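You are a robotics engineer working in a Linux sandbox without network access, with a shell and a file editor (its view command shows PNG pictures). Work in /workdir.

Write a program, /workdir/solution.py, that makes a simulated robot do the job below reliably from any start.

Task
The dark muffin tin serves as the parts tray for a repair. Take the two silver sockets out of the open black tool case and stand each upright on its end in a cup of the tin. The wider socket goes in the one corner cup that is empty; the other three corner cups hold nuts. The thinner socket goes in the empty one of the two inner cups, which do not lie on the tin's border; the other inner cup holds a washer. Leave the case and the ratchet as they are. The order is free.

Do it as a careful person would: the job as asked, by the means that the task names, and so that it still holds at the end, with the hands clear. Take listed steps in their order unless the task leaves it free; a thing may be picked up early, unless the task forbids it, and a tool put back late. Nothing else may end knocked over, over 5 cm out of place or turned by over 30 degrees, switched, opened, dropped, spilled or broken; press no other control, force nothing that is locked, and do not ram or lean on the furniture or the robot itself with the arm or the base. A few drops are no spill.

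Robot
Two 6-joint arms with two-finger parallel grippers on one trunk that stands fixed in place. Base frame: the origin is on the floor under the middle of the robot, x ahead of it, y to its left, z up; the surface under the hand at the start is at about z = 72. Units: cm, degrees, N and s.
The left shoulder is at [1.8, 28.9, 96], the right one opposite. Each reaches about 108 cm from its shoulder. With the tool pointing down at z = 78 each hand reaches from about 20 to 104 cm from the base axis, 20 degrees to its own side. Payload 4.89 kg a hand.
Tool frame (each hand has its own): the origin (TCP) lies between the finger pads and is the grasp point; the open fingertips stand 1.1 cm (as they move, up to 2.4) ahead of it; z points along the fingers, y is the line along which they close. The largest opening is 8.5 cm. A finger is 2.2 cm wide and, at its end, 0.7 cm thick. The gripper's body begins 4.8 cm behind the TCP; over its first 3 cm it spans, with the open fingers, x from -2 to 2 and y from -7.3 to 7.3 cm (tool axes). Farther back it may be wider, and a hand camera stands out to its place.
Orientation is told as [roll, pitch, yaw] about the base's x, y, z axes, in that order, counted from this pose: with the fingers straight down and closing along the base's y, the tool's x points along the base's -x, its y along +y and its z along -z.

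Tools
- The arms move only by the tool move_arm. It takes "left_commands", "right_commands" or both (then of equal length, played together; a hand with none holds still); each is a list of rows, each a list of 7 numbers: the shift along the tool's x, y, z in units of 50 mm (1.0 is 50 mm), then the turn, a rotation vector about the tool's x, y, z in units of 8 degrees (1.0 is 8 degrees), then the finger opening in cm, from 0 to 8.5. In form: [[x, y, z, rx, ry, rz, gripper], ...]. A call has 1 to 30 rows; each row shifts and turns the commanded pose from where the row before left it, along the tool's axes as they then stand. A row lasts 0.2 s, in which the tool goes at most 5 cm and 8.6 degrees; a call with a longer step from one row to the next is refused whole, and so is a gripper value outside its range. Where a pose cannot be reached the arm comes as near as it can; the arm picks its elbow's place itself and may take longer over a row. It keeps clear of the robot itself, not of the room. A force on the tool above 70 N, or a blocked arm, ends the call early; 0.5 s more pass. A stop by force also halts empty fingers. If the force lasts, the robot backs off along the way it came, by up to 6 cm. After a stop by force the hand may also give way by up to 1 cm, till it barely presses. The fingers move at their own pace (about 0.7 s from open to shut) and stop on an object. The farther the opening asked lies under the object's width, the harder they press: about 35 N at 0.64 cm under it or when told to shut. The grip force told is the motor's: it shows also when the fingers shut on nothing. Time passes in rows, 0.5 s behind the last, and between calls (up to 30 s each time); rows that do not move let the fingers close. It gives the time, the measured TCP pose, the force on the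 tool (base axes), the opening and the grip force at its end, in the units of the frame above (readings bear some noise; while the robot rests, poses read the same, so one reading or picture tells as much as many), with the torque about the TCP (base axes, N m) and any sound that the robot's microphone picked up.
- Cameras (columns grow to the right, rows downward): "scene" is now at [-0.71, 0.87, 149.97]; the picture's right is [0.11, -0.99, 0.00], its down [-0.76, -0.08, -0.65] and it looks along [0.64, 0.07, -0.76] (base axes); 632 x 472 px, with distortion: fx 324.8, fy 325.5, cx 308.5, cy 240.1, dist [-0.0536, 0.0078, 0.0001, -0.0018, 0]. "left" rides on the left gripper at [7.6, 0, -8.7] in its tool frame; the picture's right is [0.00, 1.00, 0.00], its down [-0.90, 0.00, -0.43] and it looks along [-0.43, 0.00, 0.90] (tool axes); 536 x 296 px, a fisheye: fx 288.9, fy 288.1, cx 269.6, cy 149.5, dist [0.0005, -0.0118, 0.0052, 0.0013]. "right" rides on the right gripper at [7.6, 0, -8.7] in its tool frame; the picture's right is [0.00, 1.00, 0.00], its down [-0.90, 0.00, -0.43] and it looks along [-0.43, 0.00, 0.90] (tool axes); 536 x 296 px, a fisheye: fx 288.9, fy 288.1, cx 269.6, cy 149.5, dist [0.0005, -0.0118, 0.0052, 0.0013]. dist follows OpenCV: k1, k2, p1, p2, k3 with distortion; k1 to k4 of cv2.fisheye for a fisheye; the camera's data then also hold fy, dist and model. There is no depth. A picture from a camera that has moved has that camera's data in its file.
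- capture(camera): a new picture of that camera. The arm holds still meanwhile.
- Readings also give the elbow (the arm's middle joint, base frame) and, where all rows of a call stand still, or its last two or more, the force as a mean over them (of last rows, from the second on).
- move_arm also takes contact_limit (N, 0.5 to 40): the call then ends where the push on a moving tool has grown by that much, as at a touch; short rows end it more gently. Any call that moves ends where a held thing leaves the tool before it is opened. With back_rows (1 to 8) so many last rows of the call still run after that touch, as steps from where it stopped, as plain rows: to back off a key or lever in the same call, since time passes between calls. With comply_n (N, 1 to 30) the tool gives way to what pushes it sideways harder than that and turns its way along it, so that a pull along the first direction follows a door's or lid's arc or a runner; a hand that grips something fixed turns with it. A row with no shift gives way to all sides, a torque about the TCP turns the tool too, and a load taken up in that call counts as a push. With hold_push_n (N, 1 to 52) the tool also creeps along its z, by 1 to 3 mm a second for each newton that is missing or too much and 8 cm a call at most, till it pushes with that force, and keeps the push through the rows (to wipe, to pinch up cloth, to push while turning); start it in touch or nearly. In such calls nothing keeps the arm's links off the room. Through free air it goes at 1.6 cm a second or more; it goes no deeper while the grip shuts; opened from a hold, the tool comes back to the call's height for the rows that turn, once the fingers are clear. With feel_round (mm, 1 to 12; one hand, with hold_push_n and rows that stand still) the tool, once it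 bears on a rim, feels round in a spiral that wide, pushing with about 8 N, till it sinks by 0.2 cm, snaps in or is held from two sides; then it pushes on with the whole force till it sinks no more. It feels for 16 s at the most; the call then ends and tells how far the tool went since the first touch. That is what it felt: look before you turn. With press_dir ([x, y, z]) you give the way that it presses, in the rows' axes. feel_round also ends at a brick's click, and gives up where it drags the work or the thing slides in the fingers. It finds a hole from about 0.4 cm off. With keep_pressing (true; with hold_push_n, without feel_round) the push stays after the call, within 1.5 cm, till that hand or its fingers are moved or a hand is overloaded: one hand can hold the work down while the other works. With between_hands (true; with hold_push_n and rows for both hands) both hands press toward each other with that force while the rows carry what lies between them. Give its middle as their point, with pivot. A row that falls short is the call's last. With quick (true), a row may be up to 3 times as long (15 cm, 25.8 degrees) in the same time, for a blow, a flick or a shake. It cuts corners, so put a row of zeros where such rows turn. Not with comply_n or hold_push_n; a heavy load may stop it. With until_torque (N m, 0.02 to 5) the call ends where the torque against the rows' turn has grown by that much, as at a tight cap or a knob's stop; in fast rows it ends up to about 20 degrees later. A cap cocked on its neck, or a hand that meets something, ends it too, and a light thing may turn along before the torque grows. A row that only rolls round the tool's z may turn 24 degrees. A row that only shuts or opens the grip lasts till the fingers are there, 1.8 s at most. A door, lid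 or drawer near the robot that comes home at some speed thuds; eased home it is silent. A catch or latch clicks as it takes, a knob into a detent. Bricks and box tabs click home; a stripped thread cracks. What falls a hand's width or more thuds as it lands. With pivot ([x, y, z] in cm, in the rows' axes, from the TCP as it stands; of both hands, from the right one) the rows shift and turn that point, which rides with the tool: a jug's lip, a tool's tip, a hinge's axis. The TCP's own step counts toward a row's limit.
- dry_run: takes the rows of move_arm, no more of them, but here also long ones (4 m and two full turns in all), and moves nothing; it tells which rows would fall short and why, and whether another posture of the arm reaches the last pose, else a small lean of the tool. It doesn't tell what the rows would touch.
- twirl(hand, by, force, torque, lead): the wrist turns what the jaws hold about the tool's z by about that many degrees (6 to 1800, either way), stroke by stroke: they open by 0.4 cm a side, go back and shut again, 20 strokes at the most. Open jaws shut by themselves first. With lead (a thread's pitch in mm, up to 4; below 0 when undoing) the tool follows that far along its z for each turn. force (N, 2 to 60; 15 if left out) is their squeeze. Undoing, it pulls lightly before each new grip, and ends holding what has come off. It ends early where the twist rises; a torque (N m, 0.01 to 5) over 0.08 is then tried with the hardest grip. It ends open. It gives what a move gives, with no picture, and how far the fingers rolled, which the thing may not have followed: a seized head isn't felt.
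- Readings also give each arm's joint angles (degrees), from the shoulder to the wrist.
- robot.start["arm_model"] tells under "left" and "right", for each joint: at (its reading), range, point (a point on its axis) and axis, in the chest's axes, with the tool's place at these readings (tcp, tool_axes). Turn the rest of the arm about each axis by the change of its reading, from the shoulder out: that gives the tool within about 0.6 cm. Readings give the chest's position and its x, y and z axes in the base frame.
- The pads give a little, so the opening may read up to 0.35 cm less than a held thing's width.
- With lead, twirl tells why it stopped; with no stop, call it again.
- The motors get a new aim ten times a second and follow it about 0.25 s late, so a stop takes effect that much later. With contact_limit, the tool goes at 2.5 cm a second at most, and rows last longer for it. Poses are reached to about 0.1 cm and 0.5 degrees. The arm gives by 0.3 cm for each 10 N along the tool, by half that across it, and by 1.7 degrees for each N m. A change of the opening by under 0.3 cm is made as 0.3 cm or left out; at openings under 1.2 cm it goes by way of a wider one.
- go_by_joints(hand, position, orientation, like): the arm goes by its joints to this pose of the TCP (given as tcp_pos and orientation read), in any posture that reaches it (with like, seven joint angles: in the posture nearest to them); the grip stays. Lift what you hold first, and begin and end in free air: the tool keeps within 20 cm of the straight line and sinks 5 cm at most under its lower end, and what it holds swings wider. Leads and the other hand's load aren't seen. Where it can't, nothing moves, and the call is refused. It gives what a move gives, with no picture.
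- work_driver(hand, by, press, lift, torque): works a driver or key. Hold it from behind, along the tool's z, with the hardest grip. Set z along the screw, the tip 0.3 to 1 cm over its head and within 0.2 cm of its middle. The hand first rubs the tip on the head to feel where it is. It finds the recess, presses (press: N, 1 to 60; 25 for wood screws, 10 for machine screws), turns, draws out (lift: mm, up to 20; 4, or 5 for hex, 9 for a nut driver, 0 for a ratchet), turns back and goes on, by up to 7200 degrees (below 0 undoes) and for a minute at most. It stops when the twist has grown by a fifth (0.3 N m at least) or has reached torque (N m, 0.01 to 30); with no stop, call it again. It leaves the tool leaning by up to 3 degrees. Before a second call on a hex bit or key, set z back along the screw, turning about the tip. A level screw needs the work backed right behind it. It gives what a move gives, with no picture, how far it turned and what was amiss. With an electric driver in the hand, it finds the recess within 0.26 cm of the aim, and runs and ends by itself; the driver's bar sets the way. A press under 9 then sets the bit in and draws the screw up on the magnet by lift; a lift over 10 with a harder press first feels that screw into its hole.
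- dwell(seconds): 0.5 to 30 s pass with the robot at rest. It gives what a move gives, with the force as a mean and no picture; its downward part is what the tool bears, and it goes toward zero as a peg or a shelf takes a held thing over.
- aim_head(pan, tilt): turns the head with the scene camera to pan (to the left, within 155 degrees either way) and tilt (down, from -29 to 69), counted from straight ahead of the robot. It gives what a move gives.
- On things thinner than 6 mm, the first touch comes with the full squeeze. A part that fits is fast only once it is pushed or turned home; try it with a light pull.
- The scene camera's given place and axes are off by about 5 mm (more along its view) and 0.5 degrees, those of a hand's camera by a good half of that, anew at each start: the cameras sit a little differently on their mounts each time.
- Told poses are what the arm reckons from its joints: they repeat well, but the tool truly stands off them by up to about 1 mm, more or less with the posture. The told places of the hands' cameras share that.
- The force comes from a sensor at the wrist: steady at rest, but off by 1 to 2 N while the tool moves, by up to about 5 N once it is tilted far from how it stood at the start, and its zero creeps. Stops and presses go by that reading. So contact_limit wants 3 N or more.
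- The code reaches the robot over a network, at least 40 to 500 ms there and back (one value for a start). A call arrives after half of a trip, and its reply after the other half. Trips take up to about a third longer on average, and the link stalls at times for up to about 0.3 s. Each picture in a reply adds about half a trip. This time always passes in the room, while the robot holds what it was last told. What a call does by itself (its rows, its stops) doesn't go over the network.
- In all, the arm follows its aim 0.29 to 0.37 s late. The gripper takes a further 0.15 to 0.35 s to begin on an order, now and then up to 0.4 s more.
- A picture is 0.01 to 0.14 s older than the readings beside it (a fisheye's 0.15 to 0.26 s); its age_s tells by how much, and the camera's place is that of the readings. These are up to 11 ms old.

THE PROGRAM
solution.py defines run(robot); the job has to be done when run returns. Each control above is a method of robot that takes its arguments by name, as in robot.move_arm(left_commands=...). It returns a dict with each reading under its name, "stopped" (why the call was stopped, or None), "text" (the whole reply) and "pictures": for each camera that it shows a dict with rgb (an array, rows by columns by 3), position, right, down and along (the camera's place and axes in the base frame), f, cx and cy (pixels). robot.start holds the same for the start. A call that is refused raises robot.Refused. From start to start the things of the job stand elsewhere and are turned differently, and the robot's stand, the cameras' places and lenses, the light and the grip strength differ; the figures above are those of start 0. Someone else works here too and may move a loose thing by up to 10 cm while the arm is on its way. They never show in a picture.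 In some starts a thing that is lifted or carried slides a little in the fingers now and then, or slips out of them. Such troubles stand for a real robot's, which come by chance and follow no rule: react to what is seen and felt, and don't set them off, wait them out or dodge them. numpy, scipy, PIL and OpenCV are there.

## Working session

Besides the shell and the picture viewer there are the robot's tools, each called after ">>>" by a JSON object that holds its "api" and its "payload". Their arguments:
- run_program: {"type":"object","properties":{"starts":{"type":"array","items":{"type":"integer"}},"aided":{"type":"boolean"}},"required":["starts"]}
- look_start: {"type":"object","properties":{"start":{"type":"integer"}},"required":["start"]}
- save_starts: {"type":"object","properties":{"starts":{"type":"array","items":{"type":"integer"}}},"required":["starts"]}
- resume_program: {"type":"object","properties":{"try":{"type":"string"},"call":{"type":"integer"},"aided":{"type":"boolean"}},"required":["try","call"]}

Start 0 reads:
t: 0.0
left_tcp_pos: [54.71, 12.27, 99.01]
left_orientation: [0.0, 0.0, 0.0]
left_force: [0.0, 0.0, 0.0]
left_ft_torque: [0.0, 0.0, 0.0]
left_finger_gap: 8.52
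left_grip_force: 0.1
left_joint angles: [17.8, 12.2, 0.0, 99.2, 111.4, 90.0, 17.8]
left_elbow: [14.3, 38.61, 137.5]
right_tcp_pos: [60.45, -27.05, 94.56]
right_orientation: [0.0, 0.0, -0.1]
right_force: [0.0, 0.0, 0.0]
right_ft_torque: [0.0, 0.0, 0.0]
right_finger_gap: 8.52
right_grip_force: 0.0
right_joint angles: [1.6, 14.0, 0.0, 104.1, 118.1, 90.0, 1.7]
right_elbow: [16.31, -40.99, 137.2]
chest position: [0.01, 0.01, 95.99]
chest axes: [[1.0, -0.0002, 0.0], [0.0002, 1.0, 0.0], [0.0, 0.0, 1.0]]
head pan, tilt: [6.3, 49.8]
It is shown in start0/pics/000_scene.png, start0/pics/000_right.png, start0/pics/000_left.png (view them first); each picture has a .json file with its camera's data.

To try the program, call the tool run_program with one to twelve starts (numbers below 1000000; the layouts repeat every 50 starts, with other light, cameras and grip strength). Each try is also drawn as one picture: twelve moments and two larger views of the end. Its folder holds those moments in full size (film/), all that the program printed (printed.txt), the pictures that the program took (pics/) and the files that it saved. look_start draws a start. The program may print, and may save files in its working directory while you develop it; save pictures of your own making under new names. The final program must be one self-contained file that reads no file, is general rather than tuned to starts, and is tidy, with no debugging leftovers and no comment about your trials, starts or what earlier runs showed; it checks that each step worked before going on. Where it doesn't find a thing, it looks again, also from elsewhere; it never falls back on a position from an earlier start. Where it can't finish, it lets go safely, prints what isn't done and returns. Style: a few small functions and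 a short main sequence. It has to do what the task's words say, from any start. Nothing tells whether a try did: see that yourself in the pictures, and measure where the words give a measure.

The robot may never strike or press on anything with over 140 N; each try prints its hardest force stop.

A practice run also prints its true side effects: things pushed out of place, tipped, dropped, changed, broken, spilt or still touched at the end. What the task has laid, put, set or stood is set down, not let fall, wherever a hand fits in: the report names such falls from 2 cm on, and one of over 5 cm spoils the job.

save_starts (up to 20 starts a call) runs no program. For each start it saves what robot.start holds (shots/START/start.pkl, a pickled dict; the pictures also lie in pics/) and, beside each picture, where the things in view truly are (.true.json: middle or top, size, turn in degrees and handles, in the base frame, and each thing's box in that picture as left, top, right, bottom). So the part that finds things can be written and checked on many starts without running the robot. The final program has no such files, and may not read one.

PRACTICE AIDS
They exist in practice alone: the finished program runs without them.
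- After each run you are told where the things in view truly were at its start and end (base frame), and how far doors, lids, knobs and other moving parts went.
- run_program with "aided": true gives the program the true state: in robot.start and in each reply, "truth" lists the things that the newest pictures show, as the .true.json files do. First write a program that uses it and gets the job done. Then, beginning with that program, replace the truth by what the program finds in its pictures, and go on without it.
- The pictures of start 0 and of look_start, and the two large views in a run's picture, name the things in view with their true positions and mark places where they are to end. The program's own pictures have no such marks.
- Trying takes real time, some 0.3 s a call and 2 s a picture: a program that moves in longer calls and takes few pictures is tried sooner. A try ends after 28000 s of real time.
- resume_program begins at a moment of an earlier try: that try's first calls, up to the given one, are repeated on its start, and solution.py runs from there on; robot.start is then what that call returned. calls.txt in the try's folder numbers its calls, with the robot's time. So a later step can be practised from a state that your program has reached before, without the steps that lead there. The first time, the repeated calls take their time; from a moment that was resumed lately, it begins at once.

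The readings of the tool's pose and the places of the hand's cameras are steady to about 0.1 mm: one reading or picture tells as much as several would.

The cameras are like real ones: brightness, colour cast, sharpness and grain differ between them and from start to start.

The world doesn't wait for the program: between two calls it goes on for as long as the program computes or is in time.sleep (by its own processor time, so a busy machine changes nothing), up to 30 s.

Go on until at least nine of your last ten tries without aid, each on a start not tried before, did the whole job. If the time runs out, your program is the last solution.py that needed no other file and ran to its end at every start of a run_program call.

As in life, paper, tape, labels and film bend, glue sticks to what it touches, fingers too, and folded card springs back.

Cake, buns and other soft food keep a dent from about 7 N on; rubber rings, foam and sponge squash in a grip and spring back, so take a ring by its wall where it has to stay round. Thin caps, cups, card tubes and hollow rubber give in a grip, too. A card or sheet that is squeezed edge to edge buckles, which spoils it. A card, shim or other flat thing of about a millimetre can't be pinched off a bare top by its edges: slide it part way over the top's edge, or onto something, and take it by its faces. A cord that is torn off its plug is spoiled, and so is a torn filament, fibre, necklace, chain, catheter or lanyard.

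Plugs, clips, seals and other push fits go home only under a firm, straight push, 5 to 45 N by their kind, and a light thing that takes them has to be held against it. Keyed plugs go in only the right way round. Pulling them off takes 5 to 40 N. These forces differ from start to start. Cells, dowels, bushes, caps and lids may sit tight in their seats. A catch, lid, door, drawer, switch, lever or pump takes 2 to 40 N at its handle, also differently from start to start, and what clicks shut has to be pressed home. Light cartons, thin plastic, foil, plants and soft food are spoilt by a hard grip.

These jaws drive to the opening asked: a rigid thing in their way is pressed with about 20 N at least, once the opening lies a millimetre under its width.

```bash
cd /workdir && ls -laR . | head -50 && cat start0/pics/*.json; nproc; free -g; python3 -c "import cv2, scipy, numpy; print(cv2.__version__, scipy.__version__, numpy.__version__)"; pip list 2>/dev/null
```

```text
.:
total 16
drwxr-xr-x  4 agent agent 4096 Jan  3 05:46 .
drwxr-xr-x 22 root  root  4096 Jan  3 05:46 ..
drwxr-xr-x  2 agent agent 4096 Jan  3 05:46 pics
drwxr-xr-x  3 agent agent 4096 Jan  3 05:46 start0

./pics:
total 8
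drwxr-xr-x 2 agent agent 4096 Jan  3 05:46 .
drwxr-xr-x 4 agent agent 4096 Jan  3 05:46 ..

./start0:
total 12
drwxr-xr-x 3 agent agent 4096 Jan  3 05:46 .
drwxr-xr-x 4 agent agent 4096 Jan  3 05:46 ..
drwxr-xr-x 2 agent agent 4096 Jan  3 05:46 pics

./start0/pics:
total 852
drwxr-xr-x 2 agent agent   4096 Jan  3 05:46 .
drwxr-xr-x 3 agent agent   4096 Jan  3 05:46 ..
-rw-r--r-- 1 agent agent    267 Jan  1  1970 000_left.json
-rw-r--r-- 1 agent agent 198883 Jan  1  1970 000_left.png
-rw-r--r-- 1 agent agent    272 Jan  1  1970 000_right.json
-rw-r--r-- 1 agent agent 216557 Jan  1  1970 000_right.png
-rw-r--r-- 1 agent agent    274 Jan  1  1970 000_scene.json
-rw-r--r-- 1 agent agent 433232 Jan  1  1970 000_scene.png
{"position": [47.12, 12.26, 107.72], "right": [-0.0005, 1.0, -0.0004], "down": [0.9029, 0.0007, 0.43], "along": [0.43, -0.0001, -0.9029], "f": 288.9, "cx": 269.6, "cy": 149.5, "fy": 288.1, "dist": [0.0005, -0.0118, 0.0052, 0.0013], "model": "fisheye", "age_s": 0.202}{"position": [52.85, -27.08, 103.09], "right": [0.0006, 1.0, -0.0007], "down": [0.9031, -0.0003, 0.4297], "along": [0.4297, -0.0008, -0.9031], "f": 288.9, "cx": 269.6, "cy": 149.5, "fy": 288.1, "dist": [0.0005, -0.0118, 0.0052, 0.0013], "model": "fisheye", "age_s": 0.166}{"position": [-0.71, 0.87, 149.97], "right": [0.1099, -0.9939, 0.0], "down": [-0.7591, -0.0839, -0.6455], "along": [0.6416, 0.0709, -0.7637], "f": 324.8, "cx": 308.5, "cy": 240.1, "fy": 325.5, "dist": [-0.0536, 0.0078, 0.0001, -0.0018, 0], "model": "radial", "age_s": 0.029}2
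               total        used        free      shared  buff/cache   available
Mem:               3           0           3           0           0           3
Swap:              0           0           0
4.12.0 1.16.1 2.3.5
```

View /workdir/start0/pics/000_scene.png

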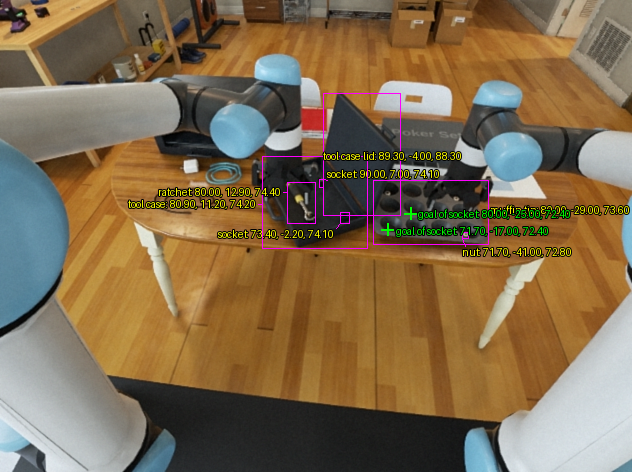

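View /workdir/start0/pics/000_right.png

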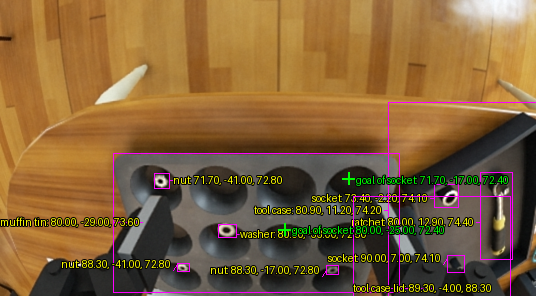

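View /workdir/start0/pics/000_left.png

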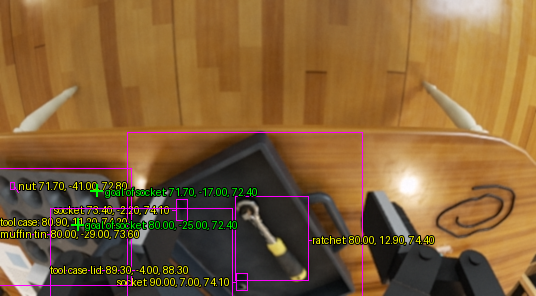

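>>> {"api": "save_starts", "payload": {"starts": [0,1,2,3,4,5,6,7,8,9,10,11,12,13,14,15,16,17,18,19]}}

```text
shots/0: start.pkl, pics/000_scene.true.json, pics/000_right.true.json, pics/000_left.true.json
shots/1: start.pkl, pics/000_scene.true.json, pics/000_right.true.json, pics/000_left.true.json
shots/2: start.pkl, pics/000_scene.true.json, pics/000_right.true.json, pics/000_left.true.json
shots/3: start.pkl, pics/000_scene.true.json, pics/000_right.true.json, pics/000_left.true.json
shots/4: start.pkl, pics/000_scene.true.json, pics/000_right.true.json, pics/000_left.true.json
shots/5: start.pkl, pics/000_scene.true.json, pics/000_right.true.json, pics/000_left.true.json
shots/6: start.pkl, pics/000_scene.true.json, pics/000_right.true.json, pics/000_left.true.json
shots/7: start.pkl, pics/000_scene.true.json, pics/000_right.true.json, pics/000_left.true.json
shots/8: start.pkl, pics/000_scene.true.json, pics/000_right.true.json, pics/000_left.true.json
shots/9: start.pkl, pics/000_scene.true.json, pics/000_right.true.json, pics/000_left.true.json
shots/10: start.pkl, pics/000_scene.true.json, pics/000_right.true.json, pics/000_left.true.json
shots/11: start.pkl, pics/000_scene.true.json, pics/000_right.true.json, pics/000_left.true.json
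shots/12: start.pkl, pics/000_scene.true.json, pics/000_right.true.json, pics/000_left.true.json
shots/13: start.pkl, pics/000_scene.true.json, pics/000_right.true.json, pics/000_left.true.json
shots/14: start.pkl, pics/000_scene.true.json, pics/000_right.true.json, pics/000_left.true.json
shots/15: start.pkl, pics/000_scene.true.json, pics/000_right.true.json, pics/000_left.true.json
shots/16: start.pkl, pics/000_scene.true.json, pics/000_right.true.json, pics/000_left.true.json
shots/17: start.pkl, pics/000_scene.true.json, pics/000_right.true.json, pics/000_left.true.json
shots/18: start.pkl, pics/000_scene.true.json, pics/000_right.true.json, pics/000_left.true.json
shots/19: start.pkl, pics/000_scene.true.json, pics/000_right.true.json, pics/000_left.true.json
```

```bash
cd /workdir && ls -R shots/0; cat shots/0/pics/*.true.json; python3 -c "
import pickle
d=pickle.load(open('shots/0/start.pkl','rb'))
for k,v in d.items():
    if k=='pictures':
        for c,p in v.items():
            print(c,{a:(b if a!='rgb' else b.shape) for a,b in p.items()})
    else: print(k,repr(v))
"
```

```text
shots/0:
pics
start.pkl

shots/0/pics:
000_left.json
000_left.png
000_left.true.json
000_right.json
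000_right.png
000_right.true.json
000_scene.json
000_scene.png
000_scene.true.json
{"time_s": 0.0, "things": [{"name": "socket", "centre": [73.4, -2.2, 74.1], "size": [2.5, 2.5, 2.6], "yaw": -151.0, "tilt": 0, "foot_top_z": [72.8, 75.4], "box": [176, 199, 187, 220]}, {"name": "muffin tin", "top": [71.7, -17.0, 72.4], "size": [3.1, 3.1], "yaw": -90.0}, {"name": "socket", "centre": [90.0, 7.0, 74.1], "size": [1.7, 1.7, 2.6], "yaw": -151.0, "tilt": 0, "foot_top_z": [72.8, 75.4], "box": [236, 273, 247, 290]}, {"name": "muffin tin", "top": [80.0, -25.0, 72.4], "size": [3.1, 3.1], "yaw": -90.0}, {"name": "tool case", "centre": [80.9, 11.2, 74.2], "size": [35.0, 28.3, 4.5], "yaw": -151.0, "tilt": 0, "foot_top_z": [72.0, 76.5], "box": [127, 132, 362, 313]}, {"name": "ratchet", "centre": [80.0, 12.9, 74.4], "size": [19.9, 3.4, 3.2], "yaw": -151.0, "tilt": 0, "foot_top_z": [72.8, 76.0], "handles": [[84.6, 15.5, 74.0]], "box": [235, 196, 308, 280]}, {"name": "nut", "centre": [71.7, -41.0, 72.8], "size": [1.9, 1.6, 0.8], "yaw": -90.0, "tilt": 0, "foot_top_z": [72.4, 73.2], "box": [10, 182, 14, 189]}, {"name": "muffin tin", "centre": [80.0, -29.0, 73.6], "size": [35.0, 26.5, 3.3], "yaw": -90.0, "tilt": 0, "foot_top_z": [72.0, 75.3], "box": [-12, 168, 131, 285]}, {"name": "washer", "centre": [80.0, -33.0, 72.5], "size": [2.4, 2.4, 0.3], "yaw": -90.0, "tilt": 0, "foot_top_z": [72.4, 72.7]}, {"name": "nut", "centre": [88.3, -17.0, 72.8], "size": [1.9, 1.6, 0.8], "yaw": -90.0, "tilt": 0, "foot_top_z": [72.4, 73.2]}, {"name": "tool case lid", "centre": [89.3, -4.0, 88.3], "handles": [[80.5, -11.7, 101.9]], "moves": "turns", "axis": [0.87, 0.49, 0.0], "pivot": [87.7, -1.1, 76.7], "now": 100.0, "shut_open": [0.0, 100.0], "box": [50, 208, 232, 412]}, {"name": "nut", "centre": [88.3, -41.0, 72.8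], "size": [1.9, 1.6, 0.8], "yaw": -90.0, "tilt": 0, "foot_top_z": [72.4, 73.2]}]}{"time_s": 0.0, "things": [{"name": "socket", "centre": [73.4, -2.2, 74.1], "size": [2.5, 2.5, 2.6], "yaw": -151.0, "tilt": 0, "foot_top_z": [72.8, 75.4], "box": [434, 184, 458, 207]}, {"name": "muffin tin", "top": [71.7, -17.0, 72.4], "size": [3.1, 3.1], "yaw": -90.0}, {"name": "socket", "centre": [90.0, 7.0, 74.1], "size": [1.7, 1.7, 2.6], "yaw": -151.0, "tilt": 0, "foot_top_z": [72.8, 75.4], "box": [447, 255, 464, 272]}, {"name": "muffin tin", "top": [80.0, -25.0, 72.4], "size": [3.1, 3.1], "yaw": -90.0}, {"name": "tool case", "centre": [80.9, 11.2, 74.2], "size": [35.0, 28.3, 4.5], "yaw": -151.0, "tilt": 0, "foot_top_z": [72.0, 76.5], "box": [388, 102, 547, 305]}, {"name": "ratchet", "centre": [80.0, 12.9, 74.4], "size": [19.9, 3.4, 3.2], "yaw": -151.0, "tilt": 0, "foot_top_z": [72.8, 76.0], "handles": [[84.6, 15.5, 74.0]], "box": [480, 172, 512, 259]}, {"name": "nut", "centre": [71.7, -41.0, 72.8], "size": [1.9, 1.6, 0.8], "yaw": -90.0, "tilt": 0, "foot_top_z": [72.4, 73.2], "box": [154, 173, 169, 188]}, {"name": "muffin tin", "centre": [80.0, -29.0, 73.6], "size": [35.0, 26.5, 3.3], "yaw": -90.0, "tilt": 0, "foot_top_z": [72.0, 75.3], "box": [113, 153, 399, 292]}, {"name": "washer", "centre": [80.0, -33.0, 72.5], "size": [2.4, 2.4, 0.3], "yaw": -90.0, "tilt": 0, "foot_top_z": [72.4, 72.7], "box": [218, 224, 236, 237]}, {"name": "nut", "centre": [88.3, -17.0, 72.8], "size": [1.9, 1.6, 0.8], "yaw": -90.0, "tilt": 0, "foot_top_z": [72.4, 73.2], "box": [326, 265, 338, 274]}, {"name": "tool case lid", "centre": [89.3, -4.0, 88.3], "handles": [[80.5, -11.7, 101.9]], "moves": "turns", "axis": [0.87, 0.49, 0.0], "pivot": [87.7, -1.1, 76.7], "now": 100.0, "shut_open": [0.0, 100.0], "box": [353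, 196, 510, 441]}, {"name": "nut", "centre": [88.3, -41.0, 72.8], "size": [1.9, 1.6, 0.8], "yaw": -90.0, "tilt": 0, "foot_top_z": [72.4, 73.2], "box": [177, 263, 189, 271]}]}{"time_s": 0.0, "things": [{"name": "socket", "centre": [73.4, -2.2, 74.1], "size": [2.5, 2.5, 2.6], "yaw": -151.0, "tilt": 0, "foot_top_z": [72.8, 75.4], "box": [340, 212, 349, 223]}, {"name": "muffin tin", "top": [71.7, -17.0, 72.4], "size": [3.1, 3.1], "yaw": -90.0}, {"name": "socket", "centre": [90.0, 7.0, 74.1], "size": [1.7, 1.7, 2.6], "yaw": -151.0, "tilt": 0, "foot_top_z": [72.8, 75.4], "box": [319, 179, 323, 187]}, {"name": "muffin tin", "top": [80.0, -25.0, 72.4], "size": [3.1, 3.1], "yaw": -90.0}, {"name": "tool case", "centre": [80.9, 11.2, 74.2], "size": [35.0, 28.3, 4.5], "yaw": -151.0, "tilt": 0, "foot_top_z": [72.0, 76.5], "box": [262, 156, 367, 248]}, {"name": "ratchet", "centre": [80.0, 12.9, 74.4], "size": [19.9, 3.4, 3.2], "yaw": -151.0, "tilt": 0, "foot_top_z": [72.8, 76.0], "handles": [[84.6, 15.5, 74.0]], "box": [287, 182, 315, 223]}, {"name": "nut", "centre": [71.7, -41.0, 72.8], "size": [1.9, 1.6, 0.8], "yaw": -90.0, "tilt": 0, "foot_top_z": [72.4, 73.2], "box": [462, 232, 468, 238]}, {"name": "muffin tin", "centre": [80.0, -29.0, 73.6], "size": [35.0, 26.5, 3.3], "yaw": -90.0, "tilt": 0, "foot_top_z": [72.0, 75.3], "box": [373, 180, 488, 244]}, {"name": "washer", "centre": [80.0, -33.0, 72.5], "size": [2.4, 2.4, 0.3], "yaw": -90.0, "tilt": 0, "foot_top_z": [72.4, 72.7]}, {"name": "nut", "centre": [88.3, -17.0, 72.8], "size": [1.9, 1.6, 0.8], "yaw": -90.0, "tilt": 0, "foot_top_z": [72.4, 73.2]}, {"name": "tool case lid", "centre": [89.3, -4.0, 88.3], "handles": [[80.5, -11.7, 101.9]], "moves": "turns", "axis": [0.87, 0.49, 0.0], "pivot": [87.7, -1.1, 76.7], "now": 100.0, "shut_open":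 [0.0, 100.0], "box": [323, 93, 400, 215]}, {"name": "nut", "centre": [88.3, -41.0, 72.8], "size": [1.9, 1.6, 0.8], "yaw": -90.0, "tilt": 0, "foot_top_z": [72.4, 73.2]}]}stopped None
text 't: 0.0\nleft_tcp_pos: [54.71, 12.27, 99.01]\nleft_orientation: [0.0, 0.0, 0.0]\nleft_force: [0.0, 0.0, 0.0]\nleft_ft_torque: [0.0, 0.0, 0.0]\nleft_finger_gap: 8.52\nleft_grip_force: 0.1\nleft_joint angles: [17.8, 12.2, 0.0, 99.2, 111.4, 90.0, 17.8]\nleft_elbow: [14.3, 38.61, 137.5]\nright_tcp_pos: [60.45, -27.05, 94.56]\nright_orientation: [0.0, 0.0, -0.1]\nright_force: [0.0, 0.0, 0.0]\nright_ft_torque: [0.0, 0.0, 0.0]\nright_finger_gap: 8.52\nright_grip_force: 0.0\nright_joint angles: [1.6, 14.0, 0.0, 104.1, 118.1, 90.0, 1.7]\nright_elbow: [16.31, -40.99, 137.2]\nchest position: [0.01, 0.01, 95.99]\nchest axes: [[1.0, -0.0002, 0.0], [0.0002, 1.0, 0.0], [0.0, 0.0, 1.0]]\nhead pan, tilt: [6.3, 49.8]'
t 0.0
left_tcp_pos [54.71, 12.27, 99.01]
left_orientation [0.0, 0.0, 0.0]
left_force [0.0, 0.0, 0.0]
left_ft_torque [0.0, 0.0, 0.0]
left_finger_gap 8.52
left_grip_force 0.1
left_joint angles [17.8, 12.2, 0.0, 99.2, 111.4, 90.0, 17.8]
left_elbow [14.3, 38.61, 137.5]
right_tcp_pos [60.45, -27.05, 94.56]
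right_orientation [0.0, 0.0, -0.1]
right_force [0.0, 0.0, 0.0]
right_ft_torque [0.0, 0.0, 0.0]
right_finger_gap 8.52
right_grip_force 0.0
right_joint angles [1.6, 14.0, 0.0, 104.1, 118.1, 90.0, 1.7]
right_elbow [16.31, -40.99, 137.2]
chest position [0.01, 0.01, 95.99]
chest axes [[1.0, -0.0002, 0.0], [0.0002, 1.0, 0.0], [0.0, 0.0, 1.0]]
head pan, tilt [6.3, 49.8]
scene {'position': array([ -0.71,   0.87, 149.97]), 'right': array([ 0.1099, -0.9939,  0.    ]), 'down': array([-0.7591, -0.0839, -0.6455]), 'along': array([ 0.6416,  0.0709, -0.7637]), 'f': 324.8, 'cx': 308.5, 'cy': 240.1, 'fy': 325.5, 'dist': array([-0.0536,  0.0078,  0.0001, -0.0018,  0.    ]), 'model': 'radial', 'age_s': 0.029, 'rgb': (472, 632, 3)}
right {'position': array([ 52.85, -27.08, 103.09]), 'right': array([ 6.e-04,  1.e+00, -7.e-04]), 'down': array([ 9.031e-01, -3.000e-04,  4.297e-01]), 'along': array([ 4.297e-01, -8.000e-04, -9.031e-01]), 'f': 288.9, 'cx': 269.6, 'cy': 149.5, 'fy': 288.1, 'dist': array([ 0.0005, -0.0118,  0.0052,  0.0013]), 'model': 'fisheye', 'age_s': 0.166, 'rgb': (296, 536, 3)}
left {'position': array([ 47.12,  12.26, 107.72]), 'right': array([-5.e-04,  1.e+00, -4.e-04]), 'down': array([9.029e-01, 7.000e-04, 4.300e-01]), 'along': array([ 4.300e-01, -1.000e-04, -9.029e-01]), 'f': 288.9, 'cx': 269.6, 'cy': 149.5, 'fy': 288.1, 'dist': array([ 0.0005, -0.0118,  0.0052,  0.0013]), 'model': 'fisheye', 'age_s': 0.202, 'rgb': (296, 536, 3)}
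arm_model {'left': {'at': [17.78, 12.18, 0.0, 99.25, 111.44, 89.98, 17.81], 'range': [[-170.0, 170.0], [-95.0, 112.0], [0.0, 0.0], [2.0, 164.0], [-66.0, 273.0], [-170.0, 170.0], [-175.0, 175.0]], 'point': [[6.0, 42.0, 0.0], [1.79, 28.86, 0.0], [1.79, 28.86, 0.0], [14.32, 38.6, 41.54], [49.07, 27.45, 27.23], [45.19, 15.36, 27.23], [54.72, 12.3, 17.23]], 'axis': [[0.0, 0.0, -1.0], [0.3054, 0.9522, 0.0], [0.0, 0.0, 0.0], [0.3054, 0.9522, 0.0], [-0.3054, -0.9522, 0.0], [0.9522, -0.3054, 0.0002], [-0.0001, 0.0005, 1.0]], 'slides': [False, False, False, False, False, False, False], 'tcp': [54.72, 12.29, 3.02], 'tool_axes': [[-1.0, -0.0004, -0.0001], [-0.0004, 1.0, -0.0005], [0.0001, -0.0005, -1.0]]}, 'right': {'at': [1.64, 14.02, 0.0, 104.08, 118.08, 90.02, 1.69], 'range': [[-170.0, 170.0], [-95.0, 112.0], [0.0, 0.0], [2.0, 164.0], [-66.0, 273.0], [-170.0, 170.0], [-175.0, 175.0]], 'point': [[6.0, -42.0, 0.0], [5.61, -28.21, 0.0], [5.61, -28.21, 0.0], [16.27, -41.01, 41.23], [50.84, -40.02, 22.77], [50.47, -27.32, 22.77], [60.47, -27.04, 12.76]], 'axis': [[0.0, 0.0, 1.0], [-0.0286, 0.9996, 0.0], [0.0, 0.0, 0.0], [-0.0286, 0.9996, 0.0], [0.0286, -0.9996, 0.0], [-0.9996, -0.0286, 0.0004], [-0.0004, -0.0004, -1.0]], 'slides': [False, False, False, False, False, False, False], 'tcp': [60.46, -27.04, -1.44], 'tool_axes': [[-1.0, 0.0009, 0.0004], [0.0009, 1.0, -0.0004], [-0.0004, -0.0004, -1.0]]}}
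```

```bash
cd /workdir && mkdir -p dev && cat > dev/summ.py <<'E'
import json,pickle,sys,glob,numpy as np
def truth(s):
    out=[];seen=set()
    for f in sorted(glob.glob(f'/workdir/shots/{s}/pics/*.true.json')):
        for t in json.load(open(f))['things']:
            k=(t['name'],tuple(t.get('centre',t.get('top'))))
            if k not in seen:
                seen.add(k);out.append(t)
    return out
if __name__=='__main__':
  for s in map(int,sys.argv[1:]):
    d=pickle.load(open(f'shots/{s}/start.pkl','rb'))
    print('==',s,d['left_tcp_pos'],d['right_tcp_pos'],d['head pan, tilt'],d['chest position'],d['left_orientation'])
    for t in truth(s):
        if t['name'] in('nut','washer'):continue
        print('  ',t['name'],t.get('centre',t.get('top')),t.get('size'),t.get('yaw'),t.get('tilt'),t.get('foot_top_z',''),t.get('now',''),t.get('pivot',''))
E
python3 dev/summ.py $(seq 0 19)
```

```text
== 0 [54.71, 12.27, 99.01] [60.45, -27.05, 94.56] [6.3, 49.8] [0.01, 0.01, 95.99] [0.0, 0.0, 0.0]
   socket [73.4, -2.2, 74.1] [2.5, 2.5, 2.6] -151.0 0 [72.8, 75.4]  
   muffin tin [71.7, -17.0, 72.4] [3.1, 3.1] -90.0 None   
   socket [90.0, 7.0, 74.1] [1.7, 1.7, 2.6] -151.0 0 [72.8, 75.4]  
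   muffin tin [80.0, -25.0, 72.4] [3.1, 3.1] -90.0 None   
   tool case [80.9, 11.2, 74.2] [35.0, 28.3, 4.5] -151.0 0 [72.0, 76.5]  
   ratchet [80.0, 12.9, 74.4] [19.9, 3.4, 3.2] -151.0 0 [72.8, 76.0]  
   muffin tin [80.0, -29.0, 73.6] [35.0, 26.5, 3.3] -90.0 0 [72.0, 75.3]  
   tool case lid [89.3, -4.0, 88.3] None None None  100.0 [87.7, -1.1, 76.7]
== 1 [69.29, 28.45, 96.46] [56.49, -29.78, 97.31] [12.8, 34.1] [0.0, -0.0, 96.01] [0.0, 0.0, 0.0]
   socket [93.5, 0.7, 74.1] [2.5, 2.5, 2.6] -98.0 0 [72.8, 75.4]  
   muffin tin [71.7, -17.0, 72.4] [3.1, 3.1] -90.0 None   
   socket [96.2, 19.5, 74.1] [1.7, 1.7, 2.6] -98.0 0 [72.8, 75.4]  
   muffin tin [80.0, -25.0, 72.4] [3.1, 3.1] -90.0 None   
   tool case [87.3, 14.8, 74.2] [35.0, 28.3, 4.5] -98.0 0 [72.0, 76.5]  
   ratchet [85.4, 15.0, 74.4] [19.9, 3.4, 3.2] -98.0 0 [72.8, 76.0]  
   muffin tin [80.0, -29.0, 73.6] [35.0, 26.5, 3.3] -90.0 0 [72.0, 75.3]  
   printer cable [77.7, 54.3, 72.3] None None None   
   charging cable [93.7, 43.7, 72.3] None None None   
   tool case lid [104.6, 12.3, 88.3] None None None  100.0 [101.3, 12.8, 76.7]
   test page button [102.8, 52.0, 86.5] None None None  -0.0 
   phone charger [95.0, 57.0, 73.4] [5.0, 5.0, 2.8] -70.0 0 [72.0, 74.8]  
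== 2 [53.7, 16.11, 96.79] [68.62, -36.33, 102.28] [3.1, 47.5] [-0.0, -0.02, 95.99] [0.0, 0.0, 0.0]
   socket [95.6, 16.2, 74.1] [2.5, 2.5, 2.6] 3.0 0 [72.8, 75.4]  
   muffin tin [66.7, -17.0, 72.4] [3.1, 3.1] -90.0 None   
   socket [76.6, 15.3, 74.1] [1.7, 1.7, 2.6] 3.0 0 [72.8, 75.4]  
   muffin tin [75.0, -25.0, 72.4] [3.1, 3.1] -90.0 None   
   tool case [82.9, 7.5, 74.2] [35.0, 28.3, 4.5] 3.0 0 [72.0, 76.5]  
   ratchet [83.0, 5.6, 74.4] [19.9, 3.4, 3.2] 3.0 0 [72.8, 76.0]  
   muffin tin [75.0, -29.0, 73.6] [35.0, 26.5, 3.3] -90.0 0 [72.0, 75.3]  
   tool case lid [82.1, 24.9, 88.3] None None None  100.0 [82.2, 21.6, 76.7]
   poker set box [105.0, -30.5, 81.6] [31.0, 20.0, 5.6] -88.0 0 [78.8, 84.4]  
   photo frames box [105.0, -30.5, 77.1] [37.0, 26.0, 3.4] -92.0 0 [75.4, 78.8]  
== 3 [59.02, 22.35, 99.17] [61.71, -26.34, 103.14] [-2.2, 49.8] [-0.01, -0.0, 95.99] [0.0, 0.0, 0.1]
   socket [89.2, -4.6, 74.1] [2.5, 2.5, 2.6] -91.0 0 [72.8, 75.4]  
   muffin tin [71.7, -17.0, 72.4] [3.1, 3.1] -90.0 None   
   socket [89.6, 14.4, 74.1] [1.7, 1.7, 2.6] -91.0 0 [72.8, 75.4]  
   muffin tin [80.0, -25.0, 72.4] [3.1, 3.1] -90.0 None   
   tool case [81.4, 8.7, 74.2] [35.0, 28.3, 4.5] -91.0 0 [72.0, 76.5]  
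   ratchet [79.5, 8.8, 74.4] [19.9, 3.4, 3.2] -91.0 0 [72.8, 76.0]  
   muffin tin [80.0, -29.0, 73.6] [35.0, 26.5, 3.3] -90.0 0 [72.0, 75.3]  
   tool case lid [98.8, 8.3, 88.3] None None None  100.0 [95.5, 8.4, 76.7]
== 4 [51.56, 22.02, 102.43] [67.7, -35.38, 100.87] [-9.1, 55.3] [0.01, 0.01, 96.0] [0.0, 0.0, 0.0]
   socket [66.6, 30.3, 74.1] [2.5, 2.5, 2.6] 94.0 0 [72.8, 75.4]  
   muffin tin [66.7, -17.0, 72.4] [3.1, 3.1] -90.0 None   
   socket [67.8, 11.3, 74.1] [1.7, 1.7, 2.6] 94.0 0 [72.8, 75.4]  
   muffin tin [75.0, -25.0, 72.4] [3.1, 3.1] -90.0 None   
   tool case [75.5, 17.7, 74.2] [35.0, 28.3, 4.5] 94.0 0 [72.0, 76.5]  
   ratchet [77.4, 17.9, 74.4] [19.9, 3.4, 3.2] 94.0 0 [72.8, 76.0]  
   tool case lid [58.1, 16.6, 88.3] None None None  100.0 [61.4, 16.8, 76.7]
   muffin tin [75.0, -29.0, 73.6] [35.0, 26.5, 3.3] -90.0 0 [72.0, 75.3]  
   poker set box [105.0, -30.5, 81.6] [31.0, 20.0, 5.6] -88.0 0 [78.8, 84.4]  
   photo frames box [105.0, -30.5, 77.1] [37.0, 26.0, 3.4] -92.0 0 [75.4, 78.8]  
== 5 [39.36, 61.91, 97.37] [68.3, -28.78, 99.26] [17.0, 52.1] [-0.01, 0.0, 95.99] [0.0, 0.0, -0.1]
   muffin tin [71.7, -12.0, 72.4] [3.1, 3.1] -90.0 None   
   socket [75.5, 8.8, 74.1] [1.7, 1.7, 2.6] 94.0 0 [72.8, 75.4]  
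   muffin tin [80.0, -20.0, 72.4] [3.1, 3.1] -90.0 None   
   tool case [83.2, 15.2, 74.2] [35.0, 28.3, 4.5] 94.0 0 [72.0, 76.5]  
   ratchet [85.1, 15.3, 74.4] [19.9, 3.4, 3.2] 94.0 0 [72.8, 76.0]  
   muffin tin [80.0, -24.0, 73.6] [35.0, 26.5, 3.3] -90.0 0 [72.0, 75.3]  
   tool case lid [65.8, 14.1, 88.3] None None None  100.0 [69.1, 14.3, 76.7]
== 6 [70.8, 31.05, 101.6] [72.44, -29.91, 97.79] [11.0, 51.9] [0.0, 0.0, 96.0] [0.0, 0.0, -0.1]
   socket [93.8, 17.7, 74.1] [2.5, 2.5, 2.6] -20.0 0 [72.8, 75.4]  
   muffin tin [66.7, -12.0, 72.4] [3.1, 3.1] -90.0 None   
   socket [76.0, 24.1, 74.1] [1.7, 1.7, 2.6] -20.0 0 [72.8, 75.4]  
   muffin tin [75.0, -20.0, 72.4] [3.1, 3.1] -90.0 None   
   tool case [78.8, 14.5, 74.2] [35.0, 28.3, 4.5] -20.0 0 [72.0, 76.5]  
   ratchet [78.1, 12.7, 74.4] [19.9, 3.4, 3.2] -20.0 0 [72.8, 76.0]  
   tool case lid [84.7, 30.9, 88.3] None None None  100.0 [83.6, 27.8, 76.7]
   muffin tin [75.0, -24.0, 73.6] [35.0, 26.5, 3.3] -90.0 0 [72.0, 75.3]  
   poker set box [105.0, -25.5, 81.6] [31.0, 20.0, 5.6] -88.0 0 [78.8, 84.4]  
   charging cable [88.7, 48.7, 72.3] None None None   
   photo frames box [105.0, -25.5, 77.1] [37.0, 26.0, 3.4] -92.0 0 [75.4, 78.8]  
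   test page button [97.8, 57.0, 86.5] None None None  -0.0 
== 7 [70.64, 23.53, 95.55] [59.03, -27.89, 104.86] [-1.1, 41.2] [0.0, -0.0, 96.0] [0.0, 0.0, 0.0]
   socket [76.2, 2.6, 74.1] [2.5, 2.5, 2.6] -133.0 0 [72.8, 75.4]  
   muffin tin [71.7, -12.0, 72.4] [3.1, 3.1] -90.0 None   
   socket [89.1, 16.5, 74.1] [1.7, 1.7, 2.6] -133.0 0 [72.8, 75.4]  
   muffin tin [80.0, -20.0, 72.4] [3.1, 3.1] -90.0 None   
   tool case [79.1, 17.7, 74.2] [35.0, 28.3, 4.5] -133.0 0 [72.0, 76.5]  
   ratchet [77.8, 19.0, 74.4] [19.9, 3.4, 3.2] -133.0 0 [72.8, 76.0]  
   tool case lid [91.9, 5.8, 88.3] None None None  100.0 [89.5, 8.1, 76.7]
   muffin tin [80.0, -24.0, 73.6] [35.0, 26.5, 3.3] -90.0 0 [72.0, 75.3]  
   charging cable [93.7, 48.7, 72.3] None None None   
   printer cable [77.7, 59.3, 72.3] None None None   
== 8 [70.6, 22.87, 99.37] [52.49, -32.47, 102.07] [-11.2, 36.1] [-0.01, 0.01, 96.0] [0.0, 0.0, 0.0]
   socket [97.4, -3.1, 74.1] [2.5, 2.5, 2.6] -95.0 0 [72.8, 75.4]  
   muffin tin [71.7, -17.0, 72.4] [3.1, 3.1] -90.0 None   
   socket [99.0, 15.9, 74.1] [1.7, 1.7, 2.6] -95.0 0 [72.8, 75.4]  
   muffin tin [80.0, -25.0, 72.4] [3.1, 3.1] -90.0 None   
   tool case [90.4, 10.7, 74.2] [35.0, 28.3, 4.5] -95.0 0 [72.0, 76.5]  
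   ratchet [88.5, 10.8, 74.4] [19.9, 3.4, 3.2] -95.0 0 [72.8, 76.0]  
   muffin tin [80.0, -29.0, 73.6] [35.0, 26.5, 3.3] -90.0 0 [72.0, 75.3]  
   tool case lid [107.8, 9.2, 88.3] None None None  100.0 [104.5, 9.5, 76.7]
   charging cable [93.7, 43.7, 72.3] None None None   
   printer cable [77.7, 54.3, 72.3] None None None   
== 9 [70.31, 32.43, 97.16] [61.64, -33.09, 98.53] [0.4, 48.9] [-0.0, 0.01, 96.0] [0.0, 0.0, 0.0]
   socket [70.7, 31.2, 74.1] [2.5, 2.5, 2.6] 84.0 0 [72.8, 75.4]  
   muffin tin [71.7, -17.0, 72.4] [3.1, 3.1] -90.0 None   
   socket [68.6, 12.4, 74.1] [1.7, 1.7, 2.6] 84.0 0 [72.8, 75.4]  
   muffin tin [80.0, -25.0, 72.4] [3.1, 3.1] -90.0 None   
   tool case [77.3, 17.4, 74.2] [35.0, 28.3, 4.5] 84.0 0 [72.0, 76.5]  
   ratchet [79.2, 17.2, 74.4] [19.9, 3.4, 3.2] 84.0 0 [72.8, 76.0]  
   tool case lid [60.0, 19.3, 88.3] None None None  100.0 [63.3, 18.9, 76.7]
   muffin tin [80.0, -29.0, 73.6] [35.0, 26.5, 3.3] -90.0 0 [72.0, 75.3]  
   printer cable [77.7, 54.3, 72.3] None None None   
   charging cable [93.7, 43.7, 72.3] None None None   
   test page button [102.8, 52.0, 86.5] None None None  -0.0 
   phone charger [95.0, 57.0, 73.4] [5.0, 5.0, 2.8] -70.0 0 [72.0, 74.8]  
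== 10 [39.24, 61.86, 102.85] [66.71, -34.22, 98.77] [1.7, 54.2] [0.0, 0.01, 95.98] [0.0, 0.0, 0.0]
   socket [85.1, 26.6, 74.1] [2.5, 2.5, 2.6] 22.0 0 [72.8, 75.4]  
   muffin tin [66.7, -17.0, 72.4] [3.1, 3.1] -90.0 None   
   socket [67.4, 19.6, 74.1] [1.7, 1.7, 2.6] 22.0 0 [72.8, 75.4]  
   muffin tin [75.0, -25.0, 72.4] [3.1, 3.1] -90.0 None   
   tool case [75.9, 14.2, 74.2] [35.0, 28.3, 4.5] 22.0 0 [72.0, 76.5]  
   ratchet [76.6, 12.5, 74.4] [19.9, 3.4, 3.2] 22.0 0 [72.8, 76.0]  
   muffin tin [75.0, -29.0, 73.6] [35.0, 26.5, 3.3] -90.0 0 [72.0, 75.3]  
   poker set box [105.0, -30.5, 81.6] [31.0, 20.0, 5.6] -88.0 0 [78.8, 84.4]  
   photo frames box [105.0, -30.5, 77.1] [37.0, 26.0, 3.4] -92.0 0 [75.4, 78.8]  
== 11 [38.74, 61.42, 101.09] [59.01, -27.26, 103.86] [-8.1, 56.8] [-0.0, 0.01, 96.01] [-0.1, 0.1, 0.0]
   socket [91.0, 23.8, 74.1] [2.5, 2.5, 2.6] 21.0 0 [72.8, 75.4]  
   muffin tin [71.7, -17.0, 72.4] [3.1, 3.1] -90.0 None   
   socket [73.3, 16.9, 74.1] [1.7, 1.7, 2.6] 21.0 0 [72.8, 75.4]  
   muffin tin [80.0, -25.0, 72.4] [3.1, 3.1] -90.0 None   
   tool case [81.8, 11.5, 74.2] [35.0, 28.3, 4.5] 21.0 0 [72.0, 76.5]  
   ratchet [82.5, 9.8, 74.4] [19.9, 3.4, 3.2] 21.0 0 [72.8, 76.0]  
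   muffin tin [80.0, -29.0, 73.6] [35.0, 26.5, 3.3] -90.0 0 [72.0, 75.3]  
== 12 [59.38, 25.44, 96.47] [55.12, -26.78, 98.23] [1.3, 35.7] [0.01, -0.02, 96.0] [0.0, 0.0, 0.0]
   socket [64.3, 12.1, 74.1] [2.5, 2.5, 2.6] 179.0 0 [72.8, 75.4]  
   muffin tin [61.7, -12.0, 72.4] [3.1, 3.1] -90.0 None   
   socket [83.3, 11.7, 74.1] [1.7, 1.7, 2.6] 179.0 0 [72.8, 75.4]  
   muffin tin [70.0, -20.0, 72.4] [3.1, 3.1] -90.0 None   
   tool case [77.6, 19.9, 74.2] [35.0, 28.3, 4.5] 179.0 0 [72.0, 76.5]  
   ratchet [77.6, 21.8, 74.4] [19.9, 3.4, 3.2] 179.0 0 [72.8, 76.0]  
   muffin tin [70.0, -24.0, 73.6] [35.0, 26.5, 3.3] -90.0 0 [72.0, 75.3]  
   tool case lid [77.1, 2.5, 88.3] None None None  100.0 [77.2, 5.8, 76.7]
   charging cable [83.7, 48.7, 72.3] None None None   
   printer cable [67.7, 59.3, 72.3] None None None   
== 13 [60.94, 22.98, 101.57] [52.55, -19.49, 100.86] [13.7, 46.6] [0.01, 0.02, 96.0] [0.0, 0.0, 0.0]
   socket [84.7, 16.5, 74.1] [2.5, 2.5, 2.6] -34.0 0 [72.8, 75.4]  
   muffin tin [61.7, -12.0, 72.4] [3.1, 3.1] -90.0 None   
   socket [68.9, 27.1, 74.1] [1.7, 1.7, 2.6] -34.0 0 [72.8, 75.4]  
   muffin tin [70.0, -20.0, 72.4] [3.1, 3.1] -90.0 None   
   tool case [69.3, 17.0, 74.2] [35.0, 28.3, 4.5] -34.0 0 [72.0, 76.5]  
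   ratchet [68.3, 15.5, 74.4] [19.9, 3.4, 3.2] -34.0 0 [72.8, 76.0]  
   tool case lid [79.0, 31.5, 88.3] None None None  100.0 [77.2, 28.8, 76.7]
   muffin tin [70.0, -24.0, 73.6] [35.0, 26.5, 3.3] -90.0 0 [72.0, 75.3]  
== 14 [67.55, 33.33, 101.07] [57.43, -21.34, 96.37] [6.9, 46.3] [-0.0, 0.01, 95.99] [0.0, 0.0, 0.0]
   socket [76.5, 4.9, 74.1] [2.5, 2.5, 2.6] -171.0 0 [72.8, 75.4]  
   muffin tin [63.4, -2.6, 72.4] [3.1, 3.1] -135.0 None   
   socket [95.3, 8.0, 74.1] [1.7, 1.7, 2.6] -171.0 0 [72.8, 75.4]  
   muffin tin [63.6, -14.1, 72.4] [3.1, 3.1] -135.0 None   
   tool case [88.1, 15.0, 74.2] [35.0, 28.3, 4.5] -171.0 0 [72.0, 76.5]  
   ratchet [87.8, 16.9, 74.4] [19.9, 3.4, 3.2] -171.0 0 [72.8, 76.0]  
   muffin tin [60.8, -17.0, 73.6] [35.0, 26.5, 3.3] -135.0 0 [72.0, 75.3]  
   poker set box [81.0, -39.2, 81.6] [31.0, 20.0, 5.6] -133.0 0 [78.8, 84.4]  
   photo frames box [81.0, -39.2, 77.1] [37.0, 26.0, 3.4] -137.0 0 [75.4, 78.8]  
   shelf kit box [81.0, -39.2, 73.7] [38.0, 27.0, 3.4] -134.0 0 [72.0, 75.4]  
   tool case lid [90.9, -2.2, 88.3] None None None  100.0 [90.4, 1.1, 76.7]
== 15 [64.47, 20.62, 102.34] [51.82, -21.39, 103.08] [-4.4, 40.7] [0.01, -0.0, 95.99] [0.0, 0.0, -0.1]
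   muffin tin [71.7, -17.0, 72.4] [3.1, 3.1] -90.0 None   
   muffin tin [80.0, -25.0, 72.4] [3.1, 3.1] -90.0 None   
   tool case [88.7, 13.5, 74.2] [35.0, 28.3, 4.5] 94.0 0 [72.0, 76.5]  
   tool case lid [71.3, 12.2, 88.3] None None None  100.0 [74.6, 12.5, 76.7]
   muffin tin [80.0, -29.0, 73.6] [35.0, 26.5, 3.3] -90.0 0 [72.0, 75.3]  
== 16 [42.56, 57.89, 95.2] [54.74, -30.79, 94.69] [-5.0, 49.7] [-0.0, -0.0, 96.0] [0.1, -0.1, 0.0]
   muffin tin [66.7, -22.0, 72.4] [3.1, 3.1] -90.0 None   
   muffin tin [75.0, -30.0, 72.4] [3.1, 3.1] -90.0 None   
   tool case [85.2, 7.5, 74.2] [35.0, 28.3, 4.5] 85.0 0 [72.0, 76.5]  
   muffin tin [75.0, -34.0, 73.6] [35.0, 26.5, 3.3] -90.0 0 [72.0, 75.3]  
   printer cable [72.7, 49.3, 72.3] None None None   
   tool case lid [67.9, 9.2, 88.3] None None None  100.0 [71.2, 8.8, 76.7]
== 17 [57.71, 21.71, 103.95] [63.78, -27.45, 95.63] [8.2, 51.0] [-0.0, 0.0, 95.98] [0.0, 0.0, 0.1]
   socket [99.5, 6.5, 74.1] [2.5, 2.5, 2.6] -51.0 0 [72.8, 75.4]  
   muffin tin [63.4, -2.6, 72.4] [3.1, 3.1] -135.0 None   
   socket [87.6, 21.3, 74.1] [1.7, 1.7, 2.6] -51.0 0 [72.8, 75.4]  
   muffin tin [63.6, -14.1, 72.4] [3.1, 3.1] -135.0 None   
   tool case [85.0, 11.6, 74.2] [35.0, 28.3, 4.5] -51.0 0 [72.0, 76.5]  
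   ratchet [83.5, 10.4, 74.4] [19.9, 3.4, 3.2] -51.0 0 [72.8, 76.0]  
   muffin tin [60.8, -17.0, 73.6] [35.0, 26.5, 3.3] -135.0 0 [72.0, 75.3]  
   poker set box [81.0, -39.2, 81.6] [31.0, 20.0, 5.6] -133.0 0 [78.8, 84.4]  
   photo frames box [81.0, -39.2, 77.1] [37.0, 26.0, 3.4] -137.0 0 [75.4, 78.8]  
   shelf kit box [81.0, -39.2, 73.7] [38.0, 27.0, 3.4] -134.0 0 [72.0, 75.4]  
   lease page [55.5, -60.5, 72.0] None None None   
   tool case lid [98.6, 22.5, 88.3] None None None  100.0 [96.0, 20.5, 76.7]
== 18 [54.74, 26.18, 99.07] [58.91, -29.85, 96.46] [14.3, 43.2] [-0.01, -0.02, 96.0] [0.0, 0.1, 0.0]
   socket [66.0, 11.9, 74.1] [2.5, 2.5, 2.6] 178.0 0 [72.8, 75.4]  
   muffin tin [66.7, -12.0, 72.4] [3.1, 3.1] -90.0 None   
   socket [84.9, 11.4, 74.1] [1.7, 1.7, 2.6] 178.0 0 [72.8, 75.4]  
   muffin tin [75.0, -20.0, 72.4] [3.1, 3.1] -90.0 None   
   tool case [79.3, 19.7, 74.2] [35.0, 28.3, 4.5] 178.0 0 [72.0, 76.5]  
   ratchet [79.3, 21.6, 74.4] [19.9, 3.4, 3.2] 178.0 0 [72.8, 76.0]  
   muffin tin [75.0, -24.0, 73.6] [35.0, 26.5, 3.3] -90.0 0 [72.0, 75.3]  
   tool case lid [78.8, 2.3, 88.3] None None None  100.0 [78.9, 5.6, 76.7]
== 19 [49.27, 26.66, 101.36] [67.09, -21.41, 102.36] [15.5, 43.0] [0.01, 0.0, 96.0] [0.0, 0.2, 0.0]
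   socket [86.2, 28.1, 74.1] [2.5, 2.5, 2.6] 24.0 0 [72.8, 75.4]  
   muffin tin [71.7, -12.0, 72.4] [3.1, 3.1] -90.0 None   
   socket [68.9, 20.2, 74.1] [1.7, 1.7, 2.6] 24.0 0 [72.8, 75.4]  
   muffin tin [80.0, -20.0, 72.4] [3.1, 3.1] -90.0 None   
   tool case [77.7, 15.2, 74.2] [35.0, 28.3, 4.5] 24.0 0 [72.0, 76.5]  
   ratchet [78.5, 13.5, 74.4] [19.9, 3.4, 3.2] 24.0 0 [72.8, 76.0]  
   tool case lid [70.5, 31.1, 88.3] None None None  100.0 [71.8, 28.1, 76.7]
   muffin tin [80.0, -24.0, 73.6] [35.0, 26.5, 3.3] -90.0 0 [72.0, 75.3]  
```

```bash
cd /workdir && python3 -c "
from PIL import Image
for k in range(0,20,10):
    W=Image.new('RGB',(3*640,4*400))
    for i in range(10):
        im=Image.open(f'shots/{k+i}/pics/000_scene.png').crop((90,50,570,350)).resize((640,400),Image.LANCZOS)
        W.paste(im,(i%3*640,i//3*400))
    W.save(f'dev/m{k}.png')
"
```

```text
(no output)
```

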